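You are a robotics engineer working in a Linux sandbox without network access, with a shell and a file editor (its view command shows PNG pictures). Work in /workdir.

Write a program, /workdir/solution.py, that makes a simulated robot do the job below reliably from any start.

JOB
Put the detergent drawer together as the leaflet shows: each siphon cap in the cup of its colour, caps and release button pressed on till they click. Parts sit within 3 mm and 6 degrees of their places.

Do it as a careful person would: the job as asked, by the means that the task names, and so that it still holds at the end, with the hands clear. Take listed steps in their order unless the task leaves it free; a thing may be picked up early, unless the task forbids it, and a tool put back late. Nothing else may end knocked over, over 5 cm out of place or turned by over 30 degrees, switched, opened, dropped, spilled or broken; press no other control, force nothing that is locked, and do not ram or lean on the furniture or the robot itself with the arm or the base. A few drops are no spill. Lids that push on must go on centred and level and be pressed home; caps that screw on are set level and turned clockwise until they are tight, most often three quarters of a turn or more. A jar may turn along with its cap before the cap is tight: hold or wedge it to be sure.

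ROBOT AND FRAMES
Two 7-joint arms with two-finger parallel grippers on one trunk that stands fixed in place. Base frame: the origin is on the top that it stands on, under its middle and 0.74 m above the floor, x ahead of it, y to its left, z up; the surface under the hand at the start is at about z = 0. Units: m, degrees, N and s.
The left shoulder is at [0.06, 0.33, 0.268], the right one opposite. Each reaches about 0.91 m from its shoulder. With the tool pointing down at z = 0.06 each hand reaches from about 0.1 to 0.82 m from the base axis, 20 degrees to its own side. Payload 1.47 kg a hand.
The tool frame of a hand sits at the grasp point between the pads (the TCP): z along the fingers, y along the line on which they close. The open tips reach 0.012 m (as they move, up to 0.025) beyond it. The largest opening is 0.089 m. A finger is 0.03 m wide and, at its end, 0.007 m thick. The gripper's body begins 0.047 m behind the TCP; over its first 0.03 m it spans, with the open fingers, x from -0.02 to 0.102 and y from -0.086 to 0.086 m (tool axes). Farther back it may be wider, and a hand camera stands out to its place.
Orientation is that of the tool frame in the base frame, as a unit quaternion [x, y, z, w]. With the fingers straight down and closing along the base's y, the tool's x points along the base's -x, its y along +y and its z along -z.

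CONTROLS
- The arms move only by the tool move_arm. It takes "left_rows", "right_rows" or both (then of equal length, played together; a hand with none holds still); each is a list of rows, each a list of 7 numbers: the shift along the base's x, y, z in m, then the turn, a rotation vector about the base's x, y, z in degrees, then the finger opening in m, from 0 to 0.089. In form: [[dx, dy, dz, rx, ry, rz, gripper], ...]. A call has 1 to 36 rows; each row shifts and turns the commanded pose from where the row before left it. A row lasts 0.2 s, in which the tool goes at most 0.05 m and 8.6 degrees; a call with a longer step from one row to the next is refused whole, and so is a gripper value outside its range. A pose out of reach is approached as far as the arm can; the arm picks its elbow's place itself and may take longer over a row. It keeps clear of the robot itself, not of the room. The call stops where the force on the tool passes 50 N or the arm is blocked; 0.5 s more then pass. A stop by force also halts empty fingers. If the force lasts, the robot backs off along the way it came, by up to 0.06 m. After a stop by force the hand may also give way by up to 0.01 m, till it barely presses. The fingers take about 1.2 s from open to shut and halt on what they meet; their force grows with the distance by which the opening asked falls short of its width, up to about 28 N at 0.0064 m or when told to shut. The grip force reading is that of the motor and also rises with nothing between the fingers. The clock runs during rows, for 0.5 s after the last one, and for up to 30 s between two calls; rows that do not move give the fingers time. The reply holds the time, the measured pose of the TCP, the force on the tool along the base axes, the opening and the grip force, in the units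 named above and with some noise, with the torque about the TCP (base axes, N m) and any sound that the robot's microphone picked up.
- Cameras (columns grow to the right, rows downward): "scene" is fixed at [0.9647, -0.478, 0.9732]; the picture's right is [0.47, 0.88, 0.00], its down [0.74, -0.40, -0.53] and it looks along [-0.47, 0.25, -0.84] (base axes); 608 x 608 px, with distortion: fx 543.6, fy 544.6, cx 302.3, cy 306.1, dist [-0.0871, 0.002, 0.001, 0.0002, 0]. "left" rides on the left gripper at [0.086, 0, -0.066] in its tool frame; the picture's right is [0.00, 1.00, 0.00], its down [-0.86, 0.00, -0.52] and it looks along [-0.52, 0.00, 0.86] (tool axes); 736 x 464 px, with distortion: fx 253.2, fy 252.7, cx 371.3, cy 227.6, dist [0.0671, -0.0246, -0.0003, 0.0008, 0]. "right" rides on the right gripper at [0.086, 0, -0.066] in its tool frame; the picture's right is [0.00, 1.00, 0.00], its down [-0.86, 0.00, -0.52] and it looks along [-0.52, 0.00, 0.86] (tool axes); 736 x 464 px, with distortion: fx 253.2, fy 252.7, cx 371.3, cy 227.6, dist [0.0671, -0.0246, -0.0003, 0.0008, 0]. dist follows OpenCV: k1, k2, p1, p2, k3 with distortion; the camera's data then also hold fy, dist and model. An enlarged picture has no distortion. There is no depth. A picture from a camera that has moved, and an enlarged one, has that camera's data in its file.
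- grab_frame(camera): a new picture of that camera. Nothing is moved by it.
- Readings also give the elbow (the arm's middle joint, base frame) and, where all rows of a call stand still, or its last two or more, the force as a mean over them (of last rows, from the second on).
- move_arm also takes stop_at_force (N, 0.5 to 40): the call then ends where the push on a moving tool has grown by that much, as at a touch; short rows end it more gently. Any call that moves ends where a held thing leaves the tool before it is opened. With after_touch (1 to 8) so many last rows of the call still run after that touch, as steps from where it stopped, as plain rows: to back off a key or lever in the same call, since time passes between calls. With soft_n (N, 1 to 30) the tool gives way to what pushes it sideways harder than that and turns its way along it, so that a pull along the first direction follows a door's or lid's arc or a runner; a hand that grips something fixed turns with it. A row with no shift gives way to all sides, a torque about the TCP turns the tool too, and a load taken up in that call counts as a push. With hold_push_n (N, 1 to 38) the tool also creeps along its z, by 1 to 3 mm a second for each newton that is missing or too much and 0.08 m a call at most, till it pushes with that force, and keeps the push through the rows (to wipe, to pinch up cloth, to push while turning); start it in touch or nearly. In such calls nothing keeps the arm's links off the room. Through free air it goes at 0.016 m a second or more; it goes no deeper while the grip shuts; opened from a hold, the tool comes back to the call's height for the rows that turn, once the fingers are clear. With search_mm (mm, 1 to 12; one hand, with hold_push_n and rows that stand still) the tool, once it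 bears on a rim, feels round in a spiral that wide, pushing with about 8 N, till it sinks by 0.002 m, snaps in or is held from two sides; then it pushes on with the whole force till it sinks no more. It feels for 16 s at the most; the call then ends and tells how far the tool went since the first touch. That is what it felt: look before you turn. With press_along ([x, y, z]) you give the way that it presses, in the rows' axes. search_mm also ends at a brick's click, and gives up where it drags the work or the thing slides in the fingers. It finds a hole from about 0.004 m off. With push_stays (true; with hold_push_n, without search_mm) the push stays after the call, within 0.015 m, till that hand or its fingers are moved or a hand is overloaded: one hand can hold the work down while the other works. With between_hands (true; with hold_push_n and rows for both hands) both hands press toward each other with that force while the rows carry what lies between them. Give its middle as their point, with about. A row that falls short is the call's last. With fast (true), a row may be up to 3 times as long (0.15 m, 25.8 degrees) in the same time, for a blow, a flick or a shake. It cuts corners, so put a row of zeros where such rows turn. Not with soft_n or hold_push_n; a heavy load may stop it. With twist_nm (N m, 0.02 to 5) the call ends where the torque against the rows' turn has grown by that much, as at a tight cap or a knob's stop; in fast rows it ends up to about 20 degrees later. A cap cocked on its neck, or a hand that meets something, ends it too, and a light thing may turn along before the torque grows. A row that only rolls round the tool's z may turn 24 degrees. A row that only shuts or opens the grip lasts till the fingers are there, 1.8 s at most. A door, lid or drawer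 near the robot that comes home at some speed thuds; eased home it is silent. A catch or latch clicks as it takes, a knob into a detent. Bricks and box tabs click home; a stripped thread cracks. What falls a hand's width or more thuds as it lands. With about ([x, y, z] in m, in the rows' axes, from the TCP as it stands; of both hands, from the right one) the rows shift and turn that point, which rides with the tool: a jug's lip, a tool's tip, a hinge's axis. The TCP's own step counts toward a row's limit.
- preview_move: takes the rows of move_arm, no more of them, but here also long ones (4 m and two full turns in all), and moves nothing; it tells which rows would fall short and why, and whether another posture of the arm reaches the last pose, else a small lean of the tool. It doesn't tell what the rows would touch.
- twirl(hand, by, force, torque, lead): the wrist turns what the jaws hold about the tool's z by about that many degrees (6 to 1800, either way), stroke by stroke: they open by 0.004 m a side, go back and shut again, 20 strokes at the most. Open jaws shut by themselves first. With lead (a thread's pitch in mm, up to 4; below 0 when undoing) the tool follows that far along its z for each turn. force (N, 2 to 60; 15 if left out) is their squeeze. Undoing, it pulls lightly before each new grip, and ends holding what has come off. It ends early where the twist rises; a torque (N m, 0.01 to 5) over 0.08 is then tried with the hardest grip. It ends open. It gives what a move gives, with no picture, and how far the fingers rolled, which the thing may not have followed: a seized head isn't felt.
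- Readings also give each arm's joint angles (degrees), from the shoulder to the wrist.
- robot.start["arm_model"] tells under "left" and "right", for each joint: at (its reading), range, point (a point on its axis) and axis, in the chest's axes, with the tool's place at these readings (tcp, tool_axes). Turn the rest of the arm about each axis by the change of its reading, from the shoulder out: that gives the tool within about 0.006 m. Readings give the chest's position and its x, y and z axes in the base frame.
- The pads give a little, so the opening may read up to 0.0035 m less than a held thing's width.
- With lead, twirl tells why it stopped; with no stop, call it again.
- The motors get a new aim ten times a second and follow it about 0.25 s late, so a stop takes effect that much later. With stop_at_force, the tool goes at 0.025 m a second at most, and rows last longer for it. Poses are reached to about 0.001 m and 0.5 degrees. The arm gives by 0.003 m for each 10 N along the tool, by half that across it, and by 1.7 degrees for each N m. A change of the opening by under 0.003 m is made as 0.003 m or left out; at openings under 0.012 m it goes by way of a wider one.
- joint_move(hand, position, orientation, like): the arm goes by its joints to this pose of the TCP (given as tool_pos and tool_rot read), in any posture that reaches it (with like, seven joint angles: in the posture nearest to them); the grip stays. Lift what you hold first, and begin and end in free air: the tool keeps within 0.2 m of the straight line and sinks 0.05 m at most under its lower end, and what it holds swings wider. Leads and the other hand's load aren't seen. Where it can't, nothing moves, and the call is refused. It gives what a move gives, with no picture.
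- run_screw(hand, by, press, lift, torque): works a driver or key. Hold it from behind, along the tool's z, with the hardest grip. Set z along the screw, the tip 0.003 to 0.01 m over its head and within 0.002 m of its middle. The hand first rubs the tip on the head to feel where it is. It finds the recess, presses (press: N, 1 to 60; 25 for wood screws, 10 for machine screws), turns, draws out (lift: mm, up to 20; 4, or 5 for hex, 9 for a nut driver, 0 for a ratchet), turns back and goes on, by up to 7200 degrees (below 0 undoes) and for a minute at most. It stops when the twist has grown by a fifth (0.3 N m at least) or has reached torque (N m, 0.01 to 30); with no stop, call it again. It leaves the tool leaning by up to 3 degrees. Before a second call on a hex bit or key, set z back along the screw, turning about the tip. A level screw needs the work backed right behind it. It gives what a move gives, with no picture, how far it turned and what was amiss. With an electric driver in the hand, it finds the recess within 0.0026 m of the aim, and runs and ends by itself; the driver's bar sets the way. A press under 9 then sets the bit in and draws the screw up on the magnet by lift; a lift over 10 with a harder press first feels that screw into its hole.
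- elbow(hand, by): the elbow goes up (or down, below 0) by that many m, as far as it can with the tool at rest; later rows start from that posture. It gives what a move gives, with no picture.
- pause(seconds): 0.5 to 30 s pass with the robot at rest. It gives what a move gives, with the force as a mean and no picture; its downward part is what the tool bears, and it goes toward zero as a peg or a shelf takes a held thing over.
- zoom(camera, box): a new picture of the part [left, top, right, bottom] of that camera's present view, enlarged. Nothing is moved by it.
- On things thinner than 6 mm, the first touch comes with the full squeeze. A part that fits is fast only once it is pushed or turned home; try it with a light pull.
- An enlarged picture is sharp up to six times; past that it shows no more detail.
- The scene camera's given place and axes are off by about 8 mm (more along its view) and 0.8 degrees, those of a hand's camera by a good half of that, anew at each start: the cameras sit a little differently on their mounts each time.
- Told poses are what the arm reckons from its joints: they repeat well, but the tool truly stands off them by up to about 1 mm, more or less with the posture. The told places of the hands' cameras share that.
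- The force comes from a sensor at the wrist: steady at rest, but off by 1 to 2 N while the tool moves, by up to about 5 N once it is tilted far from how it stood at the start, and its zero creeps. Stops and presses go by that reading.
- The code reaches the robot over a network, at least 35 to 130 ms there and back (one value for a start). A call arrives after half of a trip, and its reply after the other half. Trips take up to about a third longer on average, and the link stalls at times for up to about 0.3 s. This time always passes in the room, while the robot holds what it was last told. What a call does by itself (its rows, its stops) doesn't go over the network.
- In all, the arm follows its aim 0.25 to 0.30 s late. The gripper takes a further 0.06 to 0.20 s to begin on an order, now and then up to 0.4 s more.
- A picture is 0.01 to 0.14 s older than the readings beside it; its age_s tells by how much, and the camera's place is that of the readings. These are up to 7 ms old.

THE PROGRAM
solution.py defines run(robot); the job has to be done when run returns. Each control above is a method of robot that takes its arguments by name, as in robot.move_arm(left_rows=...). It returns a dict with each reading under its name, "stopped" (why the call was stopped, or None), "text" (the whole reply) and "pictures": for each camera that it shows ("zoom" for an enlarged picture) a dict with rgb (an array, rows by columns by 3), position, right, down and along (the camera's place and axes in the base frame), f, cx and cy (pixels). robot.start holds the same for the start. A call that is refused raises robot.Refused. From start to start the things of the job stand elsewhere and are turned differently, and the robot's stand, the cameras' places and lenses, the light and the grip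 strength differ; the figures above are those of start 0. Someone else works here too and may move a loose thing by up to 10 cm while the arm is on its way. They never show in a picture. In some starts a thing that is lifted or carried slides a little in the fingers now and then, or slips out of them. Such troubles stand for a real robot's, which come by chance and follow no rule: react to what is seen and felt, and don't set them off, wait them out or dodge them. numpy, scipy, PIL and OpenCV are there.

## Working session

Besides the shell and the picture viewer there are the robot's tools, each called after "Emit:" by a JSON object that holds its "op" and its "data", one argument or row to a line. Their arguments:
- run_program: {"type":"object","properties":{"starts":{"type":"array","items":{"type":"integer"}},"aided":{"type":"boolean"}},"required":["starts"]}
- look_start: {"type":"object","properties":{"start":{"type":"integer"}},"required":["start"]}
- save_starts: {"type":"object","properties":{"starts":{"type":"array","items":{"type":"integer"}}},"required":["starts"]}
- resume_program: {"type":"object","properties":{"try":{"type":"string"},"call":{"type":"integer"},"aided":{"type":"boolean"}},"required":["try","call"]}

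Start 0 reads:
clock: 0.0
left_tool_pos: [0.4625, -0.0198, 0.3378]
left_tool_rot: [-0.001, 1.0, 0.0, 0.0]
left_wrist_force: [0.0, 0.0, 0.0]
left_wrist_torque: [0.0, 0.0, 0.0]
left_gripper_width: 0.0887
left_grip_force: 0.1
left_joint angles: [33.7, 11.3, 8.4, 85.2, -1.6, 83.7, -137.8]
left_elbow: [0.146, 0.264, 0.5449]
right_tool_pos: [0.4043, -0.4332, 0.3126]
right_tool_rot: [0.0, 1.0, 0.0, 0.0]
right_wrist_force: [0.0, 0.0, 0.0]
right_wrist_torque: [0.0, 0.0, 0.0]
right_gripper_width: 0.0887
right_grip_force: 0.1
right_joint angles: [-56.2, -28.2, 31.3, 125.4, 14.4, 79.6, 149.4]
right_elbow: [0.028, -0.233, 0.5469]
chest position: [-0.0, -0.0001, 0.2679]
chest axes: [[1.0, 0.0004, 0.0], [-0.0004, 1.0, 0.0], [0.0, 0.0, 1.0]]
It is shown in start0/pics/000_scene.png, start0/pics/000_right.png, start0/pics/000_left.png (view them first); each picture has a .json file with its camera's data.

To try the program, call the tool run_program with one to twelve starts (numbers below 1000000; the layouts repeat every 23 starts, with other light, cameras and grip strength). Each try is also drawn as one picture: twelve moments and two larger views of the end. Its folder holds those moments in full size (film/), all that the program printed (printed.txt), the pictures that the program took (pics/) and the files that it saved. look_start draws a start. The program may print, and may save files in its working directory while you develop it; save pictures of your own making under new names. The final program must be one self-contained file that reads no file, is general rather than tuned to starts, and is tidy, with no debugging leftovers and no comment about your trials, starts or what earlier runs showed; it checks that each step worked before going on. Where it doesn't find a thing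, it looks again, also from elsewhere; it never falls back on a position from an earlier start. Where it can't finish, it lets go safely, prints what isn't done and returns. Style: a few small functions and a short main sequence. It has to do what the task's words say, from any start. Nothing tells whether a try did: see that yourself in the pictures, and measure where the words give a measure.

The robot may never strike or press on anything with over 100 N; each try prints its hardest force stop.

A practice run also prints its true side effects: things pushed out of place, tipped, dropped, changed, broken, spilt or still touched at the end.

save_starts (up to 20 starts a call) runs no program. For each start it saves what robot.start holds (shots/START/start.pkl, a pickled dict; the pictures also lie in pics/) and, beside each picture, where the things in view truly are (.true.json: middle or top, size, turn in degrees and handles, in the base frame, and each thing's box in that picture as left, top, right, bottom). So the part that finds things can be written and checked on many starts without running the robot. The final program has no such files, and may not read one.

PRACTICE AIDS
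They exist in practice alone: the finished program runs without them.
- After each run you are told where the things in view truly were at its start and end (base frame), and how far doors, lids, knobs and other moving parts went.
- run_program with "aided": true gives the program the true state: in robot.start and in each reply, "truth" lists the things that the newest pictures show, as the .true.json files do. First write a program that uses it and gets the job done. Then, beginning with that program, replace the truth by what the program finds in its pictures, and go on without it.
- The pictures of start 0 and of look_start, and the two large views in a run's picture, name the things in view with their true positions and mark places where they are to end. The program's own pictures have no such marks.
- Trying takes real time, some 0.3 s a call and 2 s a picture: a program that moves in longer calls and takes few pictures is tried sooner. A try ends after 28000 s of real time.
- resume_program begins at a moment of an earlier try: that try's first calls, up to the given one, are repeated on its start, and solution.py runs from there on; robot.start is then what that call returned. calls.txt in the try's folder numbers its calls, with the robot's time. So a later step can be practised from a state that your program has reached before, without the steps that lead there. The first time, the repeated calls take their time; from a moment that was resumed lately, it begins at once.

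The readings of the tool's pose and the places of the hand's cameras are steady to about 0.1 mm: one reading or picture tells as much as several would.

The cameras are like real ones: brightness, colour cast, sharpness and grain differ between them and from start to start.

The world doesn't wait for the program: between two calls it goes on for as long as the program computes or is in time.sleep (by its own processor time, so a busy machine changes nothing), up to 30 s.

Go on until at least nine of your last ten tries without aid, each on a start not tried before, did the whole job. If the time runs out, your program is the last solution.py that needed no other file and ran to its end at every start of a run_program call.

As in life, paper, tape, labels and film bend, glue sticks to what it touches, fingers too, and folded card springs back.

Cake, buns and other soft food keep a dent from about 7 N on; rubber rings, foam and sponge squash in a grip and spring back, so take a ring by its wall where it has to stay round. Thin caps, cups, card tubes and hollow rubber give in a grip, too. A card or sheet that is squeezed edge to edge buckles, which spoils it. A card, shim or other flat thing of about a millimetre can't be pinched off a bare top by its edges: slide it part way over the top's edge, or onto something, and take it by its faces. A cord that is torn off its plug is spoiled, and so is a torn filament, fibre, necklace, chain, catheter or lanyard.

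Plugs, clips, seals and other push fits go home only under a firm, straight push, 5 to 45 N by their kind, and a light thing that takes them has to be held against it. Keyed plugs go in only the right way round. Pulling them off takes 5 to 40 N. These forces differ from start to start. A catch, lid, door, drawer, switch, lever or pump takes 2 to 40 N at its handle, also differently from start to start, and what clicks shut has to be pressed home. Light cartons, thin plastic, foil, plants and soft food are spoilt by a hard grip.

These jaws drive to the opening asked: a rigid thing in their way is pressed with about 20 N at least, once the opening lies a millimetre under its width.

```bash
cd /workdir; ls -laR . | head -50; cat start0/pics/*.json; nproc; free -g; python3 -c "import cv2, numpy, scipy; print(cv2.__version__, numpy.__version__, scipy.__version__)"
```

```text
.:
total 16
drwxr-xr-x  4 agent agent 4096 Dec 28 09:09 .
drwxr-xr-x 22 root  root  4096 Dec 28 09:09 ..
drwxr-xr-x  2 agent agent 4096 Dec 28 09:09 pics
drwxr-xr-x  3 agent agent 4096 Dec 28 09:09 start0

./pics:
total 8
drwxr-xr-x 2 agent agent 4096 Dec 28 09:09 .
drwxr-xr-x 4 agent agent 4096 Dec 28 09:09 ..

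./start0:
total 12
drwxr-xr-x 3 agent agent 4096 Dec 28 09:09 .
drwxr-xr-x 4 agent agent 4096 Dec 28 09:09 ..
drwxr-xr-x 2 agent agent 4096 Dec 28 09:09 pics

./start0/pics:
total 1484
drwxr-xr-x 2 agent agent   4096 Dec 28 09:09 .
drwxr-xr-x 3 agent agent   4096 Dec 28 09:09 ..
-rw-r--r-- 1 agent agent    275 Jan  1  1970 000_left.json
-rw-r--r-- 1 agent agent 493886 Jan  1  1970 000_left.png
-rw-r--r-- 1 agent agent    276 Jan  1  1970 000_right.json
-rw-r--r-- 1 agent agent 492230 Jan  1  1970 000_right.png
-rw-r--r-- 1 agent agent    272 Jan  1  1970 000_scene.json
-rw-r--r-- 1 agent agent 505299 Jan  1  1970 000_scene.png
{"position": [0.3752, -0.0198, 0.404], "right": [-0.0014, 1.0, -0.0003], "down": [0.8559, 0.0013, 0.5173], "along": [0.5173, 0.0004, -0.8559], "f": 253.2, "cx": 371.3, "cy": 227.6, "fy": 252.7, "dist": [0.0671, -0.0246, -0.0003, 0.0008, 0], "model": "radial", "age_s": 0.093}{"position": [0.3164, -0.4324, 0.3784], "right": [0.0008, 1.0, 0.0003], "down": [0.8561, -0.0009, 0.5169], "along": [0.5169, -0.0002, -0.8561], "f": 253.2, "cx": 371.3, "cy": 227.6, "fy": 252.7, "dist": [0.0671, -0.0246, -0.0003, 0.0008, 0], "model": "radial", "age_s": 0.071}{"position": [0.9647, -0.478, 0.9732], "right": [0.4728, 0.8812, 0.0], "down": [0.7446, -0.3995, -0.5348], "along": [-0.4713, 0.2528, -0.845], "f": 543.6, "cx": 302.3, "cy": 306.1, "fy": 544.6, "dist": [-0.0871, 0.002, 0.001, 0.0002, 0], "model": "radial", "age_s": 0.084}2
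               total        used        free      shared  buff/cache   available
Mem:               3           0           3           0           0           3
Swap:              0           0           0
4.12.0 2.3.5 1.16.1
```

View /workdir/start0/pics/000_scene.png

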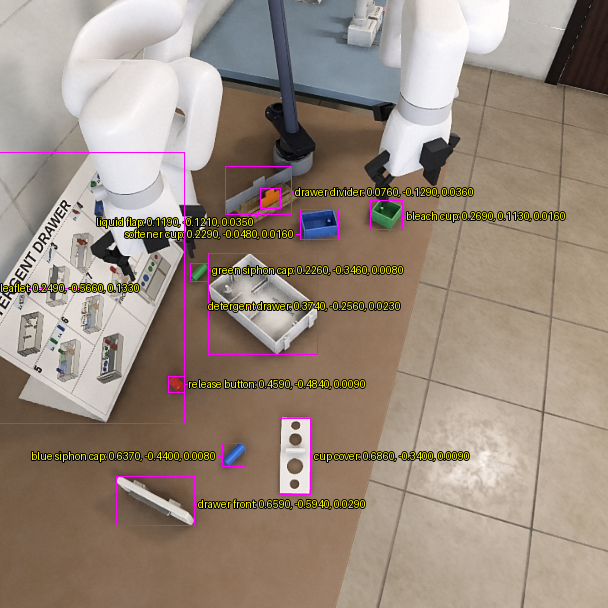

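View /workdir/start0/pics/000_left.png

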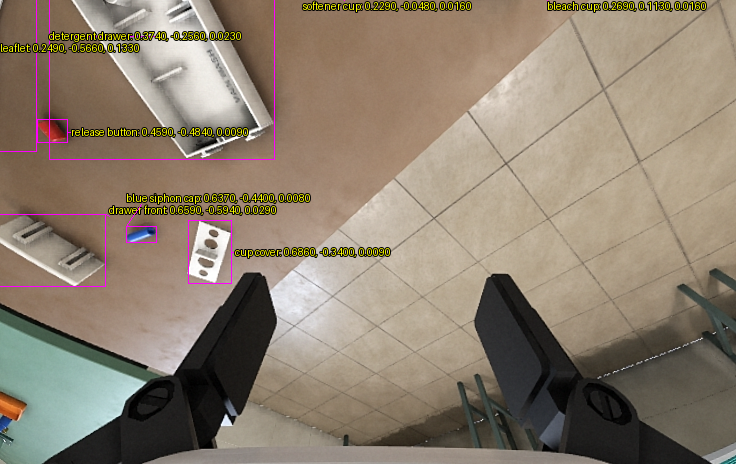

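View /workdir/start0/pics/000_right.png

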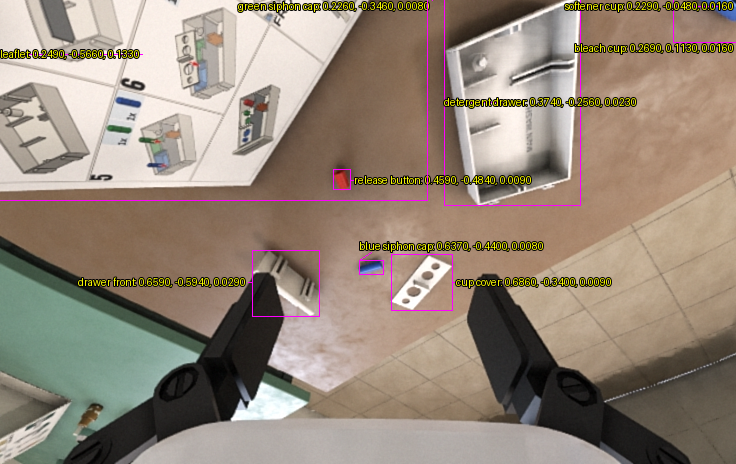

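Emit:
{"op": "save_starts", "data": {
  "starts": [0,1,2,3,4,5,6,7,8,9,10,11,12,13,14,15,16,17,18,19]
}}

```text
shots/0: start.pkl, pics/000_scene.true.json, pics/000_right.true.json, pics/000_left.true.json
shots/1: start.pkl, pics/000_scene.true.json, pics/000_right.true.json, pics/000_left.true.json
shots/2: start.pkl, pics/000_scene.true.json, pics/000_right.true.json, pics/000_left.true.json
shots/3: start.pkl, pics/000_scene.true.json, pics/000_right.true.json, pics/000_left.true.json
shots/4: start.pkl, pics/000_scene.true.json, pics/000_right.true.json, pics/000_left.true.json
shots/5: start.pkl, pics/000_scene.true.json, pics/000_right.true.json, pics/000_left.true.json
shots/6: start.pkl, pics/000_scene.true.json, pics/000_right.true.json, pics/000_left.true.json
shots/7: start.pkl, pics/000_scene.true.json, pics/000_right.true.json, pics/000_left.true.json
shots/8: start.pkl, pics/000_scene.true.json, pics/000_right.true.json, pics/000_left.true.json
shots/9: start.pkl, pics/000_scene.true.json, pics/000_right.true.json, pics/000_left.true.json
shots/10: start.pkl, pics/000_scene.true.json, pics/000_right.true.json, pics/000_left.true.json
shots/11: start.pkl, pics/000_scene.true.json, pics/000_right.true.json, pics/000_left.true.json
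shots/12: start.pkl, pics/000_scene.true.json, pics/000_right.true.json, pics/000_left.true.json
start 13: the simulator could not run this start; take another
shots/14: start.pkl, pics/000_scene.true.json, pics/000_right.true.json, pics/000_left.true.json
shots/15: start.pkl, pics/000_scene.true.json, pics/000_right.true.json, pics/000_left.true.json
shots/16: start.pkl, pics/000_scene.true.json, pics/000_right.true.json, pics/000_left.true.json
shots/17: start.pkl, pics/000_scene.true.json, pics/000_right.true.json, pics/000_left.true.json
shots/18: start.pkl, pics/000_scene.true.json, pics/000_right.true.json, pics/000_left.true.json
shots/19: start.pkl, pics/000_scene.true.json, pics/000_right.true.json, pics/000_left.true.json
```

Emit:
{"op": "save_starts", "data": {
  "starts": [20,21,22]
}}

```text
shots/20: start.pkl, pics/000_scene.true.json, pics/000_right.true.json, pics/000_left.true.json
shots/21: start.pkl, pics/000_scene.true.json, pics/000_right.true.json, pics/000_left.true.json
shots/22: start.pkl, pics/000_scene.true.json, pics/000_right.true.json, pics/000_left.true.json
```

```bash
cd /workdir; ls shots/0 shots/0/pics; cat shots/0/pics/000_scene.true.json; python3 -c "
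import pickle
d=pickle.load(open('shots/0/start.pkl','rb'))
for k,v in d.items():
    if k=='pictures':
        for c,p in v.items():
            print(c,{a:(b if a!='rgb' else b.shape) for a,b in p.items()})
    else: print(k,v)
"
```

```text
shots/0:
pics
start.pkl

shots/0/pics:
000_left.json
000_left.png
000_left.true.json
000_right.json
000_right.png
000_right.true.json
000_scene.json
000_scene.png
000_scene.true.json
{"time_s": 0.0, "things": [{"name": "detergent drawer", "centre": [0.374, -0.256, 0.023], "size": [0.207, 0.12, 0.046], "yaw": -160.0, "tilt": 0, "foot_top_z": [0.0, 0.046], "box": [208, 253, 317, 354]}, {"name": "drawer divider", "centre": [0.076, -0.129, 0.036], "size": [0.193, 0.004, 0.056], "yaw": 101.0, "tilt": 0, "foot_top_z": [0.008, 0.064], "box": [225, 166, 291, 214]}, {"name": "liquid flap", "centre": [0.119, -0.121, 0.035], "size": [0.004, 0.054, 0.054], "yaw": -169.0, "tilt": 0, "foot_top_z": [0.008, 0.062], "box": [260, 188, 280, 208]}, {"name": "softener cup", "centre": [0.229, -0.048, 0.016], "size": [0.08, 0.053, 0.032], "yaw": -107.0, "tilt": 0, "foot_top_z": [0.0, 0.032], "box": [300, 209, 338, 239]}, {"name": "bleach cup", "centre": [0.269, 0.113, 0.016], "size": [0.056, 0.053, 0.032], "yaw": -151.0, "tilt": 0, "foot_top_z": [0.0, 0.032], "box": [370, 200, 402, 229]}, {"name": "cup cover", "centre": [0.686, -0.34, 0.009], "size": [0.14, 0.053, 0.018], "yaw": 152.0, "tilt": 0, "foot_top_z": [0.0, 0.018], "box": [279, 418, 310, 494]}, {"name": "drawer front", "centre": [0.659, -0.594, 0.029], "size": [0.026, 0.14, 0.058], "yaw": 128.0, "tilt": 0, "foot_top_z": [0.0, 0.058], "box": [116, 476, 194, 525]}, {"name": "blue siphon cap", "centre": [0.637, -0.44, 0.008], "size": [0.016, 0.016, 0.044], "yaw": 111.0, "tilt": 90, "foot_top_z": [0.0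, 0.016], "box": [222, 443, 245, 466]}, {"name": "green siphon cap", "centre": [0.226, -0.346, 0.008], "size": [0.016, 0.016, 0.044], "yaw": -61.0, "tilt": 90, "foot_top_z": [0.0, 0.016], "box": [190, 263, 208, 281]}, {"name": "release button", "centre": [0.459, -0.484, 0.009], "size": [0.018, 0.018, 0.026], "yaw": -163.0, "tilt": 90, "foot_top_z": [0.0, 0.018], "box": [168, 376, 184, 392]}, {"name": "leaflet", "centre": [0.249, -0.566, 0.133], "size": [0.42, 0.193, 0.265], "yaw": 139.0, "tilt": 0, "foot_top_z": [0.0, 0.265], "box": [-13, 152, 184, 423]}]}stopped None
text clock: 0.0
left_tool_pos: [0.4625, -0.0198, 0.3378]
left_tool_rot: [-0.001, 1.0, 0.0, 0.0]
left_wrist_force: [0.0, 0.0, 0.0]
left_wrist_torque: [0.0, 0.0, 0.0]
left_gripper_width: 0.0887
left_grip_force: 0.1
left_joint angles: [33.7, 11.3, 8.4, 85.2, -1.6, 83.7, -137.8]
left_elbow: [0.146, 0.264, 0.5449]
right_tool_pos: [0.4043, -0.4332, 0.3126]
right_tool_rot: [0.0, 1.0, 0.0, 0.0]
right_wrist_force: [0.0, 0.0, 0.0]
right_wrist_torque: [0.0, 0.0, 0.0]
right_gripper_width: 0.0887
right_grip_force: 0.1
right_joint angles: [-56.2, -28.2, 31.3, 125.4, 14.4, 79.6, 149.4]
right_elbow: [0.028, -0.233, 0.5469]
chest position: [-0.0, -0.0001, 0.2679]
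chest axes: [[1.0, 0.0004, 0.0], [-0.0004, 1.0, 0.0], [0.0, 0.0, 1.0]]
clock 0.0
left_tool_pos [0.4625, -0.0198, 0.3378]
left_tool_rot [-0.001, 1.0, 0.0, 0.0]
left_wrist_force [0.0, 0.0, 0.0]
left_wrist_torque [0.0, 0.0, 0.0]
left_gripper_width 0.0887
left_grip_force 0.1
left_joint angles [33.7, 11.3, 8.4, 85.2, -1.6, 83.7, -137.8]
left_elbow [0.146, 0.264, 0.5449]
right_tool_pos [0.4043, -0.4332, 0.3126]
right_tool_rot [0.0, 1.0, 0.0, 0.0]
right_wrist_force [0.0, 0.0, 0.0]
right_wrist_torque [0.0, 0.0, 0.0]
right_gripper_width 0.0887
right_grip_force 0.1
right_joint angles [-56.2, -28.2, 31.3, 125.4, 14.4, 79.6, 149.4]
right_elbow [0.028, -0.233, 0.5469]
chest position [-0.0, -0.0001, 0.2679]
chest axes [[1.0, 0.0004, 0.0], [-0.0004, 1.0, 0.0], [0.0, 0.0, 1.0]]
scene {'position': array([ 0.9647, -0.478 ,  0.9732]), 'right': array([0.4728, 0.8812, 0.    ]), 'down': array([ 0.7446, -0.3995, -0.5348]), 'along': array([-0.4713,  0.2528, -0.845 ]), 'f': 543.6, 'cx': 302.3, 'cy': 306.1, 'fy': 544.6, 'dist': array([-0.0871,  0.002 ,  0.001 ,  0.0002,  0.    ]), 'model': 'radial', 'age_s': 0.084, 'rgb': (608, 608, 3)}
right {'position': array([ 0.3164, -0.4324,  0.3784]), 'right': array([8.e-04, 1.e+00, 3.e-04]), 'down': array([ 0.8561, -0.0009,  0.5169]), 'along': array([ 5.169e-01, -2.000e-04, -8.561e-01]), 'f': 253.2, 'cx': 371.3, 'cy': 227.6, 'fy': 252.7, 'dist': array([ 0.0671, -0.0246, -0.0003,  0.0008,  0.    ]), 'model': 'radial', 'age_s': 0.071, 'rgb': (464, 736, 3)}
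left {'position': array([ 0.3752, -0.0198,  0.404 ]), 'right': array([-1.4e-03,  1.0e+00, -3.0e-04]), 'down': array([0.8559, 0.0013, 0.5173]), 'along': array([ 5.173e-01,  4.000e-04, -8.559e-01]), 'f': 253.2, 'cx': 371.3, 'cy': 227.6, 'fy': 252.7, 'dist': array([ 0.0671, -0.0246, -0.0003,  0.0008,  0.    ]), 'model': 'radial', 'age_s': 0.093, 'rgb': (464, 736, 3)}
arm_model {'left': {'at': [33.73, 11.26, 8.36, 85.17, -1.64, 83.68, -137.84], 'range': [[-175.0, 175.0], [-116.0, 118.0], [-175.0, 175.0], [-3.0, 181.0], [-175.0, 175.0], [-95.0, 178.0], [-175.0, 175.0]], 'point': [[0.06, 0.33, 0.0], [0.06, 0.33, 0.0], [0.1076, 0.2982, 0.2874], [0.1457, 0.2636, 0.2773], [0.406, 0.0312, 0.3166], [0.406, 0.0312, 0.3166], [0.4624, -0.0198, 0.2196]], 'axis': [[0.0, 0.0, -1.0], [0.5553, 0.8317, 0.0], [-0.1624, 0.1084, -0.9808], [0.668, 0.7436, -0.0284], [-0.7373, 0.6666, 0.11], [0.6706, 0.7418, 0.0], [-0.0001, 0.0001, 1.0]], 'slides': [False, False, False, False, False, False, False], 'tcp': [0.4624, -0.0198, 0.0698], 'tool_axes': [[-1.0, -0.0008, -0.0001], [-0.0008, 1.0, -0.0001], [0.0001, -0.0001, -1.0]]}, 'right': {'at': [-56.17, -28.2, 31.28, 125.35, 14.44, 79.63, 149.39], 'range': [[-175.0, 175.0], [-116.0, 118.0], [-175.0, 175.0], [-3.0, 181.0], [-175.0, 175.0], [-95.0, 178.0], [-175.0, 175.0]], 'point': [[0.06, -0.33, 0.0], [0.06, -0.33, 0.0], [-0.0171, -0.215, 0.2583], [0.0276, -0.2327, 0.2795], [0.3388, -0.3948, 0.2915], [0.3388, -0.3948, 0.2915], [0.4042, -0.4335, 0.1944]], 'axis': [[0.0, 0.0, 1.0], [0.8307, 0.5568, 0.0], [-0.2631, 0.3925, 0.8813], [0.4552, 0.8559, -0.2453], [0.846, -0.5017, -0.1805], [0.5101, 0.8601, 0.0], [-0.0005, 0.0003, -1.0]], 'slides': [False, False, False, False, False, False, False], 'tcp': [0.4041, -0.4335, 0.0446], 'tool_axes': [[-1.0, 0.001, 0.0005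], [0.001, 1.0, 0.0003], [-0.0005, 0.0003, -1.0]]}}
```

```bash
cd /workdir; mkdir -p tmp; python3 -c "
from PIL import Image
import os
ids=[i for i in range(23) if os.path.exists(f'shots/{i}/pics/000_scene.png')]
for k in range(0,len(ids),6):
    im=Image.new('RGB',(608*3,608*2))
    for j,i in enumerate(ids[k:k+6]):
        im.paste(Image.open(f'shots/{i}/pics/000_scene.png'),(608*(j%3),608*(j//3)))
    im.save(f'tmp/m{k//6}.png')
print(ids)
"
```

```text
[0, 1, 2, 3, 4, 5, 6, 7, 8, 9, 10, 11, 12, 14, 15, 16, 17, 18, 19, 20, 21, 22]
```

View /workdir/tmp/m0.png

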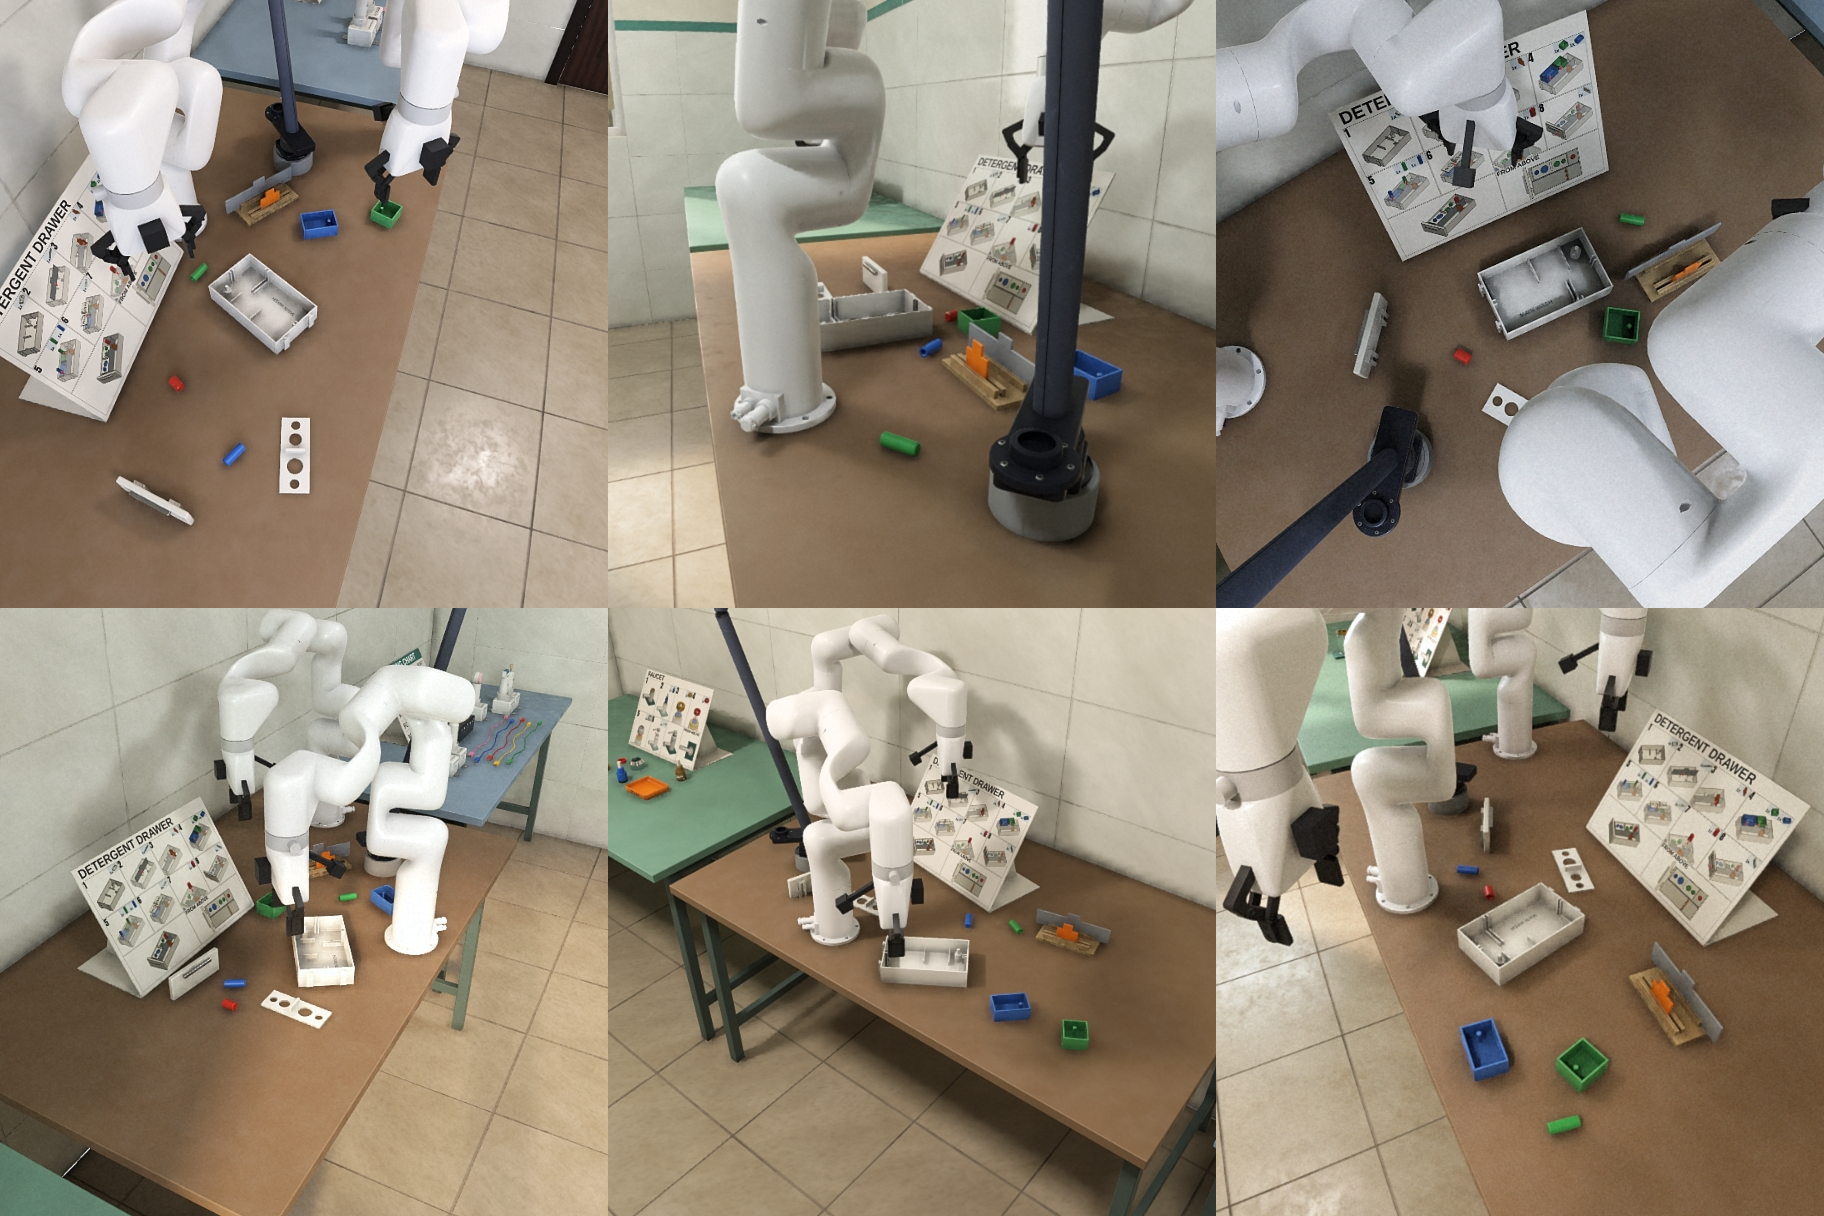

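View /workdir/tmp/m1.png

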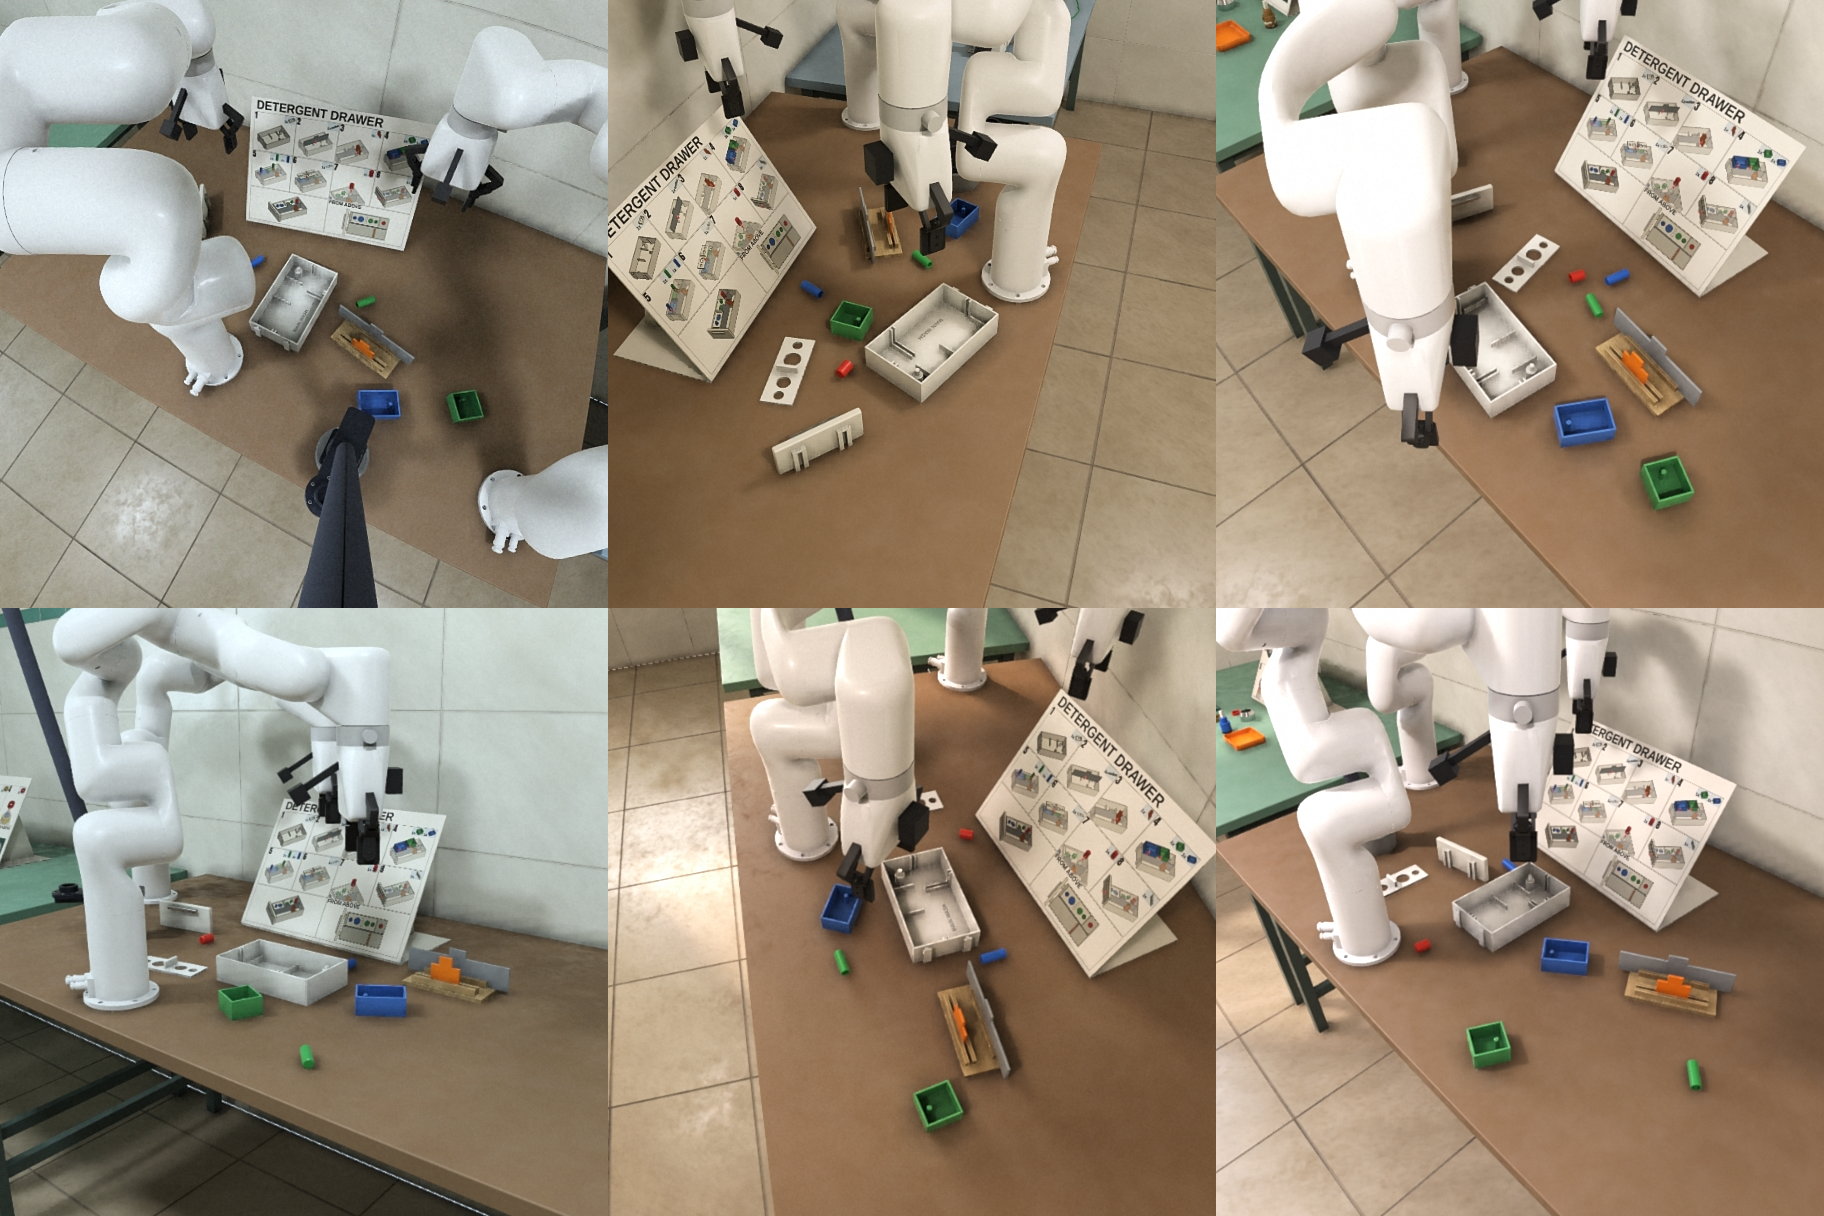

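View /workdir/tmp/m2.png

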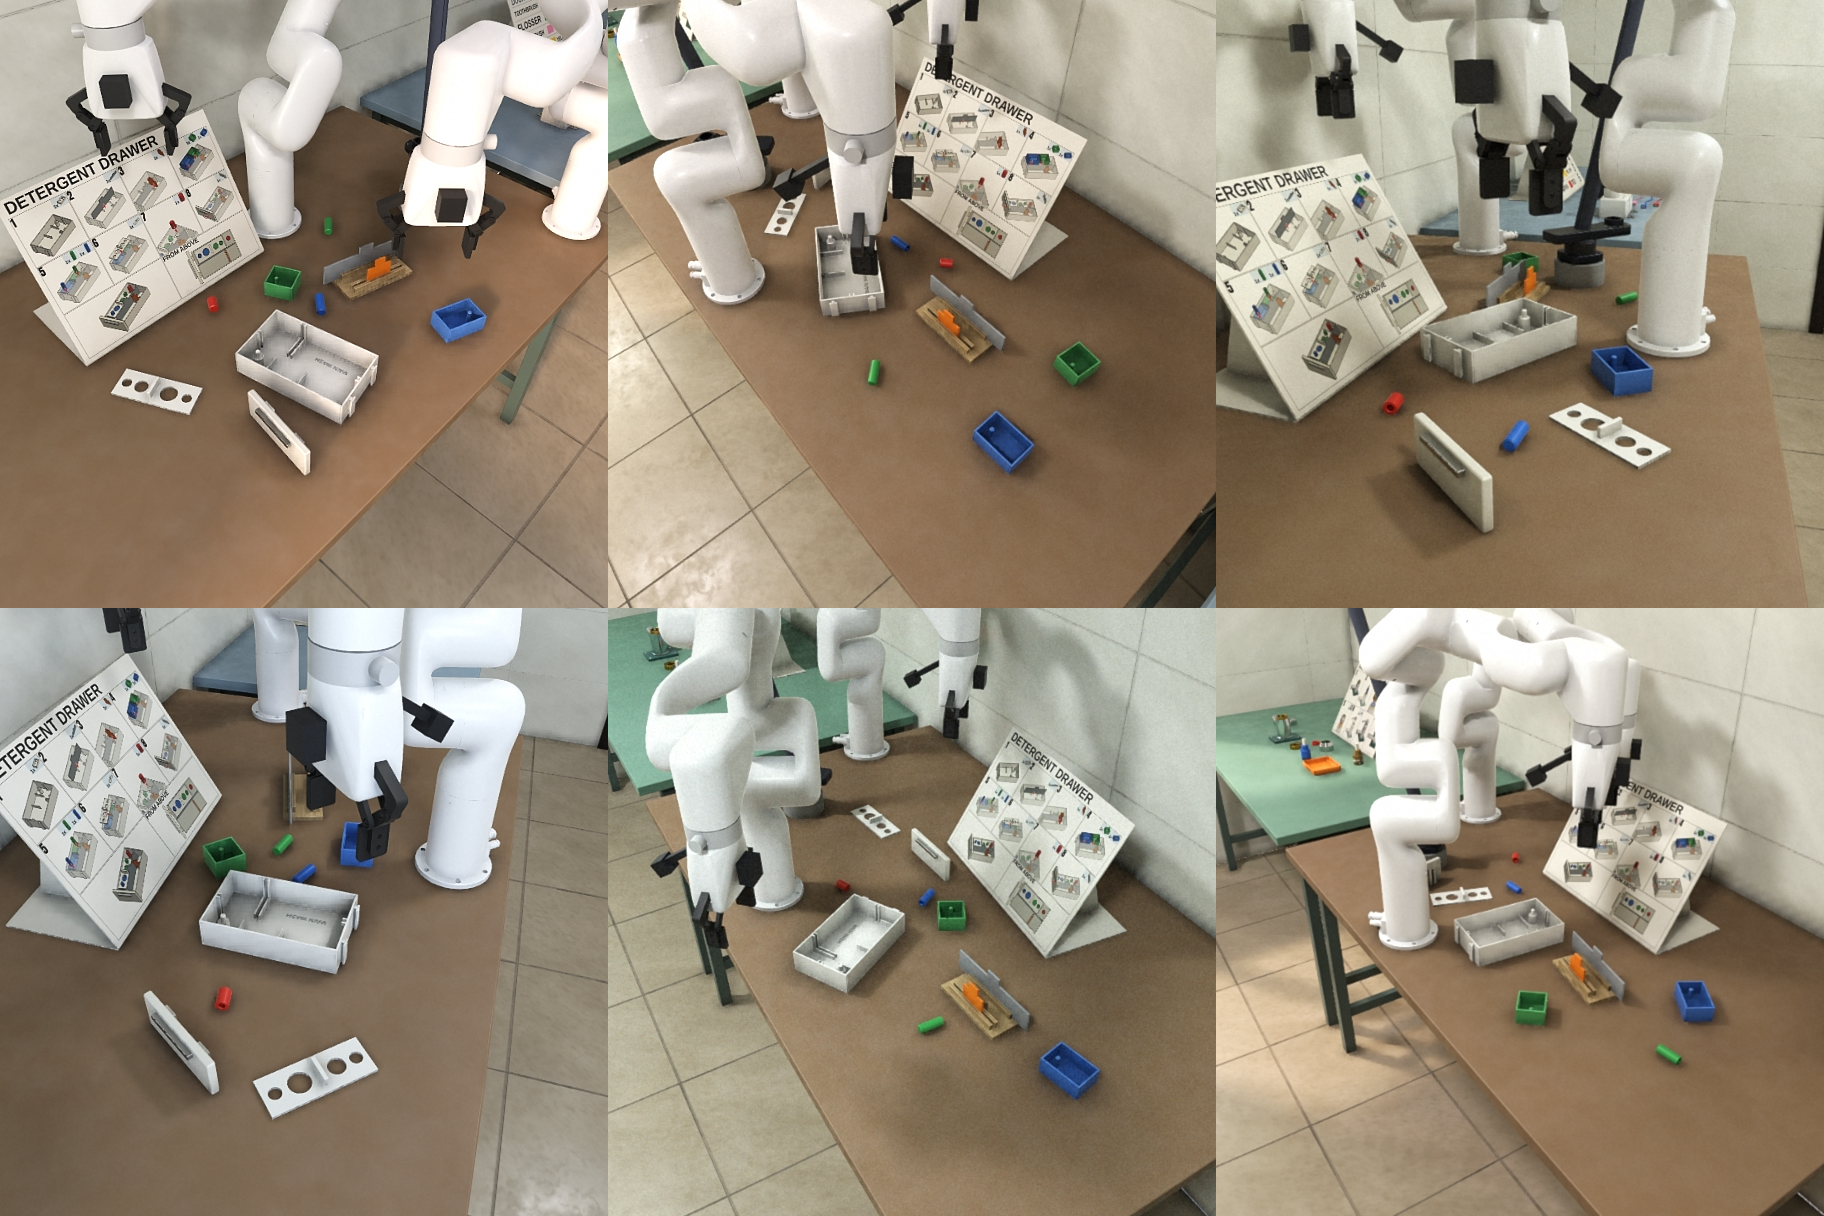

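```bash
cd /workdir; cat > tmp/layouts.py <<'E'
import json,os,pickle,numpy as np,cv2
def things(i):
    T={}
    for c in ['scene','left','right']:
        for t in json.load(open(f'shots/{i}/pics/000_{c}.true.json'))['things']: T[t['name']]=t
    return T
if __name__=='__main__':
    ids=[i for i in range(23) if os.path.exists(f'shots/{i}/start.pkl')]
    W=360
    big=np.full((W*4,W*6,3),255,np.uint8)
    col={'detergent drawer':(0,0,0),'drawer divider':(128,128,128),'liquid flap':(0,128,255),'softener cup':(255,0,0),'bleach cup':(0,160,0),'cup cover':(200,0,200),'drawer front':(0,200,200),'blue siphon cap':(255,0,0),'green siphon cap':(0,160,0),'release button':(0,0,255),'leaflet':(180,180,0)}
    names=set()
    for k,i in enumerate(ids):
        T=things(i); names|=set(T)
        d=pickle.load(open(f'shots/{i}/start.pkl','rb'))
        im=np.full((W,W,3),255,np.uint8)
        px=lambda p:(int(W/2-p[1]*220),int(W-70-p[0]*220))
        for n,t in T.items():
            s=list(t['size']); 
            if t['tilt']>45: s=[s[2],s[0]]
            a=np.radians(t['yaw']);R=np.array([[np.cos(a),-np.sin(a)],[np.sin(a),np.cos(a)]])
            P=[px(np.array(t['centre'][:2])+R@[sx*s[0]/2,sy*s[1]/2]) for sx,sy in[(-1,-1),(1,-1),(1,1),(-1,1)]]
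            cv2.polylines(im,[np.array(P)],True,col.get(n,(90,90,90)),1)
            if n=='detergent drawer': cv2.line(im,px(t['centre']),px(np.array(t['centre'][:2])+R@[.1,0]),(0,0,0))
        for h in['left','right']:
            cv2.circle(im,px(d['arm_model'][h]['point'][0]),13,(0,0,0),1); cv2.drawMarker(im,px(d[h+'_tool_pos']),(0,0,0),0,8)
        cv2.circle(im,px([0,0]),9,(0,0,0),-1)
        cv2.putText(im,str(i),(5,20),0,.7,(0,0,0)); cv2.rectangle(im,(0,0),(W-1,W-1),(200,200,200))
        big[W*(k//6):W*(k//6+1),W*(k%6):W*(k%6+1)]=im
        print(i,len(T),d['left_tool_pos'],d['right_tool_pos'],d['arm_model']['left']['point'][0],d['chest position'],T['detergent drawer']['foot_top_z'],T['leaflet']['centre'],T['leaflet']['yaw'])
    cv2.imwrite('tmp/layouts.png',big); print(names)
    for n in names: print(n,set(tuple(things(i)[n]['size'])+(things(i)[n]['tilt'],) for i in ids if n in things(i)))
E
python3 tmp/layouts.py
```

```text
0 11 [0.4625, -0.0198, 0.3378] [0.4043, -0.4332, 0.3126] [0.06, 0.33, 0.0] [-0.0, -0.0001, 0.2679] [0.0, 0.046] [0.249, -0.566, 0.133] 139.0
1 12 [0.4384, 0.4678, 0.2534] [0.4557, 0.0804, 0.2595] [0.06, 0.33, 0.0] [-0.0001, -0.0001, 0.2681] [0.0, 0.046] [0.633, 0.183, 0.133] -132.0
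2 12 [0.4594, -0.0533, 0.2237] [0.3803, -0.5157, 0.2892] [0.06, 0.33, 0.0] [-0.0001, 0.0001, 0.2681] [0.0, 0.046] [0.534, -0.026, 0.133] -53.0
3 12 [0.4144, 0.5217, 0.2599] [0.3909, 0.0221, 0.2458] [0.06, 0.33, 0.0] [-0.0001, 0.0002, 0.268] [0.0, 0.046] [0.6, 0.158, 0.133] -138.0
4 11 [0.3868, -0.0644, 0.2611] [0.1864, -0.7101, 0.2672] [0.06, 0.33, 0.0] [-0.0001, -0.0, 0.2681] [0.0, 0.046] [0.433, -0.068, 0.133] -58.0
5 11 [0.3884, -0.0487, 0.3086] [0.187, -0.7097, 0.3409] [0.06, 0.33, 0.0] [0.0002, 0.0001, 0.268] [0.0, 0.046] [0.564, -0.071, 0.133] -45.0
6 11 [0.3849, 0.4851, 0.285] [0.4616, 0.0291, 0.2708] [0.06, 0.33, 0.0] [0.0, 0.0, 0.268] [0.0, 0.046] [0.563, 0.284, 0.133] -77.0
7 12 [0.3527, 0.4957, 0.3539] [0.4623, 0.0282, 0.332] [0.06, 0.33, 0.0] [0.0001, 0.0001, 0.268] [0.0, 0.046] [0.549, 0.098, 0.133] -136.0
8 12 [0.3858, -0.0659, 0.2956] [0.1863, -0.7101, 0.2657] [0.06, 0.33, 0.0] [0.0, 0.0001, 0.2681] [0.0, 0.046] [0.54, -0.117, 0.133] -52.0
9 12 [0.4628, -0.0038, 0.2523] [0.4402, -0.4654, 0.2664] [0.06, 0.33, 0.0] [0.0001, -0.0, 0.2678] [0.0, 0.046] [0.489, -0.019, 0.133] -47.0
10 11 [0.4624, -0.0256, 0.3351] [0.3777, -0.5178, 0.299] [0.06, 0.33, 0.0] [-0.0001, -0.0, 0.2681] [0.0, 0.046] [0.549, -0.142, 0.133] -35.0
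11 12 [0.4621, -0.0256, 0.3144] [0.3577, -0.4869, 0.3463] [0.06, 0.33, 0.0] [-0.0001, -0.0, 0.2681] [0.0, 0.046] [0.551, -0.07, 0.133] -51.0
12 12 [0.4563, -0.0782, 0.2507] [0.3448, -0.5005, 0.3507] [0.06, 0.33, 0.0] [0.0001, 0.0001, 0.2681] [0.0, 0.046] [0.251, -0.557, 0.133] 137.0
14 12 [0.4619, -0.0263, 0.3234] [0.3866, -0.511, 0.3195] [0.06, 0.33, 0.0] [0.0001, -0.0001, 0.268] [0.0, 0.046] [0.533, -0.074, 0.133] -43.0
15 11 [0.4126, 0.4937, 0.28] [0.462, 0.0236, 0.3441] [0.06, 0.33, 0.0] [0.0, 0.0001, 0.2681] [0.0, 0.046] [0.518, 0.098, 0.133] -138.0
16 12 [0.3889, 0.5095, 0.301] [0.4628, 0.0131, 0.3494] [0.06, 0.33, 0.0] [0.0001, 0.0, 0.2681] [0.0, 0.046] [0.534, 0.048, 0.133] -133.0
17 11 [0.3857, -0.0673, 0.3092] [0.1864, -0.7099, 0.2698] [0.06, 0.33, 0.0] [0.0001, -0.0001, 0.268] [0.0, 0.046] [0.583, -0.163, 0.133] -51.0
18 12 [0.4563, -0.0746, 0.263] [0.441, -0.4676, 0.3481] [0.06, 0.33, 0.0] [-0.0001, 0.0001, 0.2678] [0.0, 0.046] [0.514, -0.082, 0.133] -47.0
19 12 [0.3966, 0.508, 0.3541] [0.4914, 0.0061, 0.323] [0.06, 0.33, 0.0] [-0.0001, -0.0, 0.2681] [0.0, 0.046] [0.505, 0.024, 0.133] -134.0
20 11 [0.4545, -0.0884, 0.2457] [0.4021, -0.4426, 0.2815] [0.06, 0.33, 0.0] [0.0001, -0.0001, 0.2681] [0.0, 0.046] [0.525, -0.049, 0.133] -52.0
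21 11 [0.4623, -0.0248, 0.3225] [0.1861, -0.7102, 0.2856] [0.06, 0.33, 0.0] [-0.0001, 0.0002, 0.2678] [0.0, 0.046] [0.543, -0.101, 0.133] -47.0
22 12 [0.4117, 0.4914, 0.2676] [0.388, 0.0514, 0.3151] [0.06, 0.33, 0.0] [-0.0001, 0.0001, 0.2679] [0.0, 0.046] [0.606, 0.096, 0.133] -139.0
{'green siphon cap', 'detergent drawer', 'bleach cup', 'leaflet', 'slotted block', 'blue siphon cap', 'release button', 'cup cover', 'drawer divider', 'softener cup', 'drawer front', 'liquid flap'}
green siphon cap {(0.016, 0.016, 0.044, 90)}
detergent drawer {(0.207, 0.12, 0.046, 0)}
bleach cup {(0.056, 0.053, 0.032, 0)}
leaflet {(0.42, 0.193, 0.265, 0)}
slotted block {(0.15, 0.072, 0.02, 0)}
blue siphon cap {(0.016, 0.016, 0.044, 90)}
release button {(0.018, 0.018, 0.026, 90)}
cup cover {(0.14, 0.053, 0.018, 0)}
drawer divider {(0.193, 0.004, 0.056, 0)}
softener cup {(0.08, 0.053, 0.032, 0)}
drawer front {(0.026, 0.14, 0.058, 0)}
liquid flap {(0.004, 0.054, 0.054, 0)}
```

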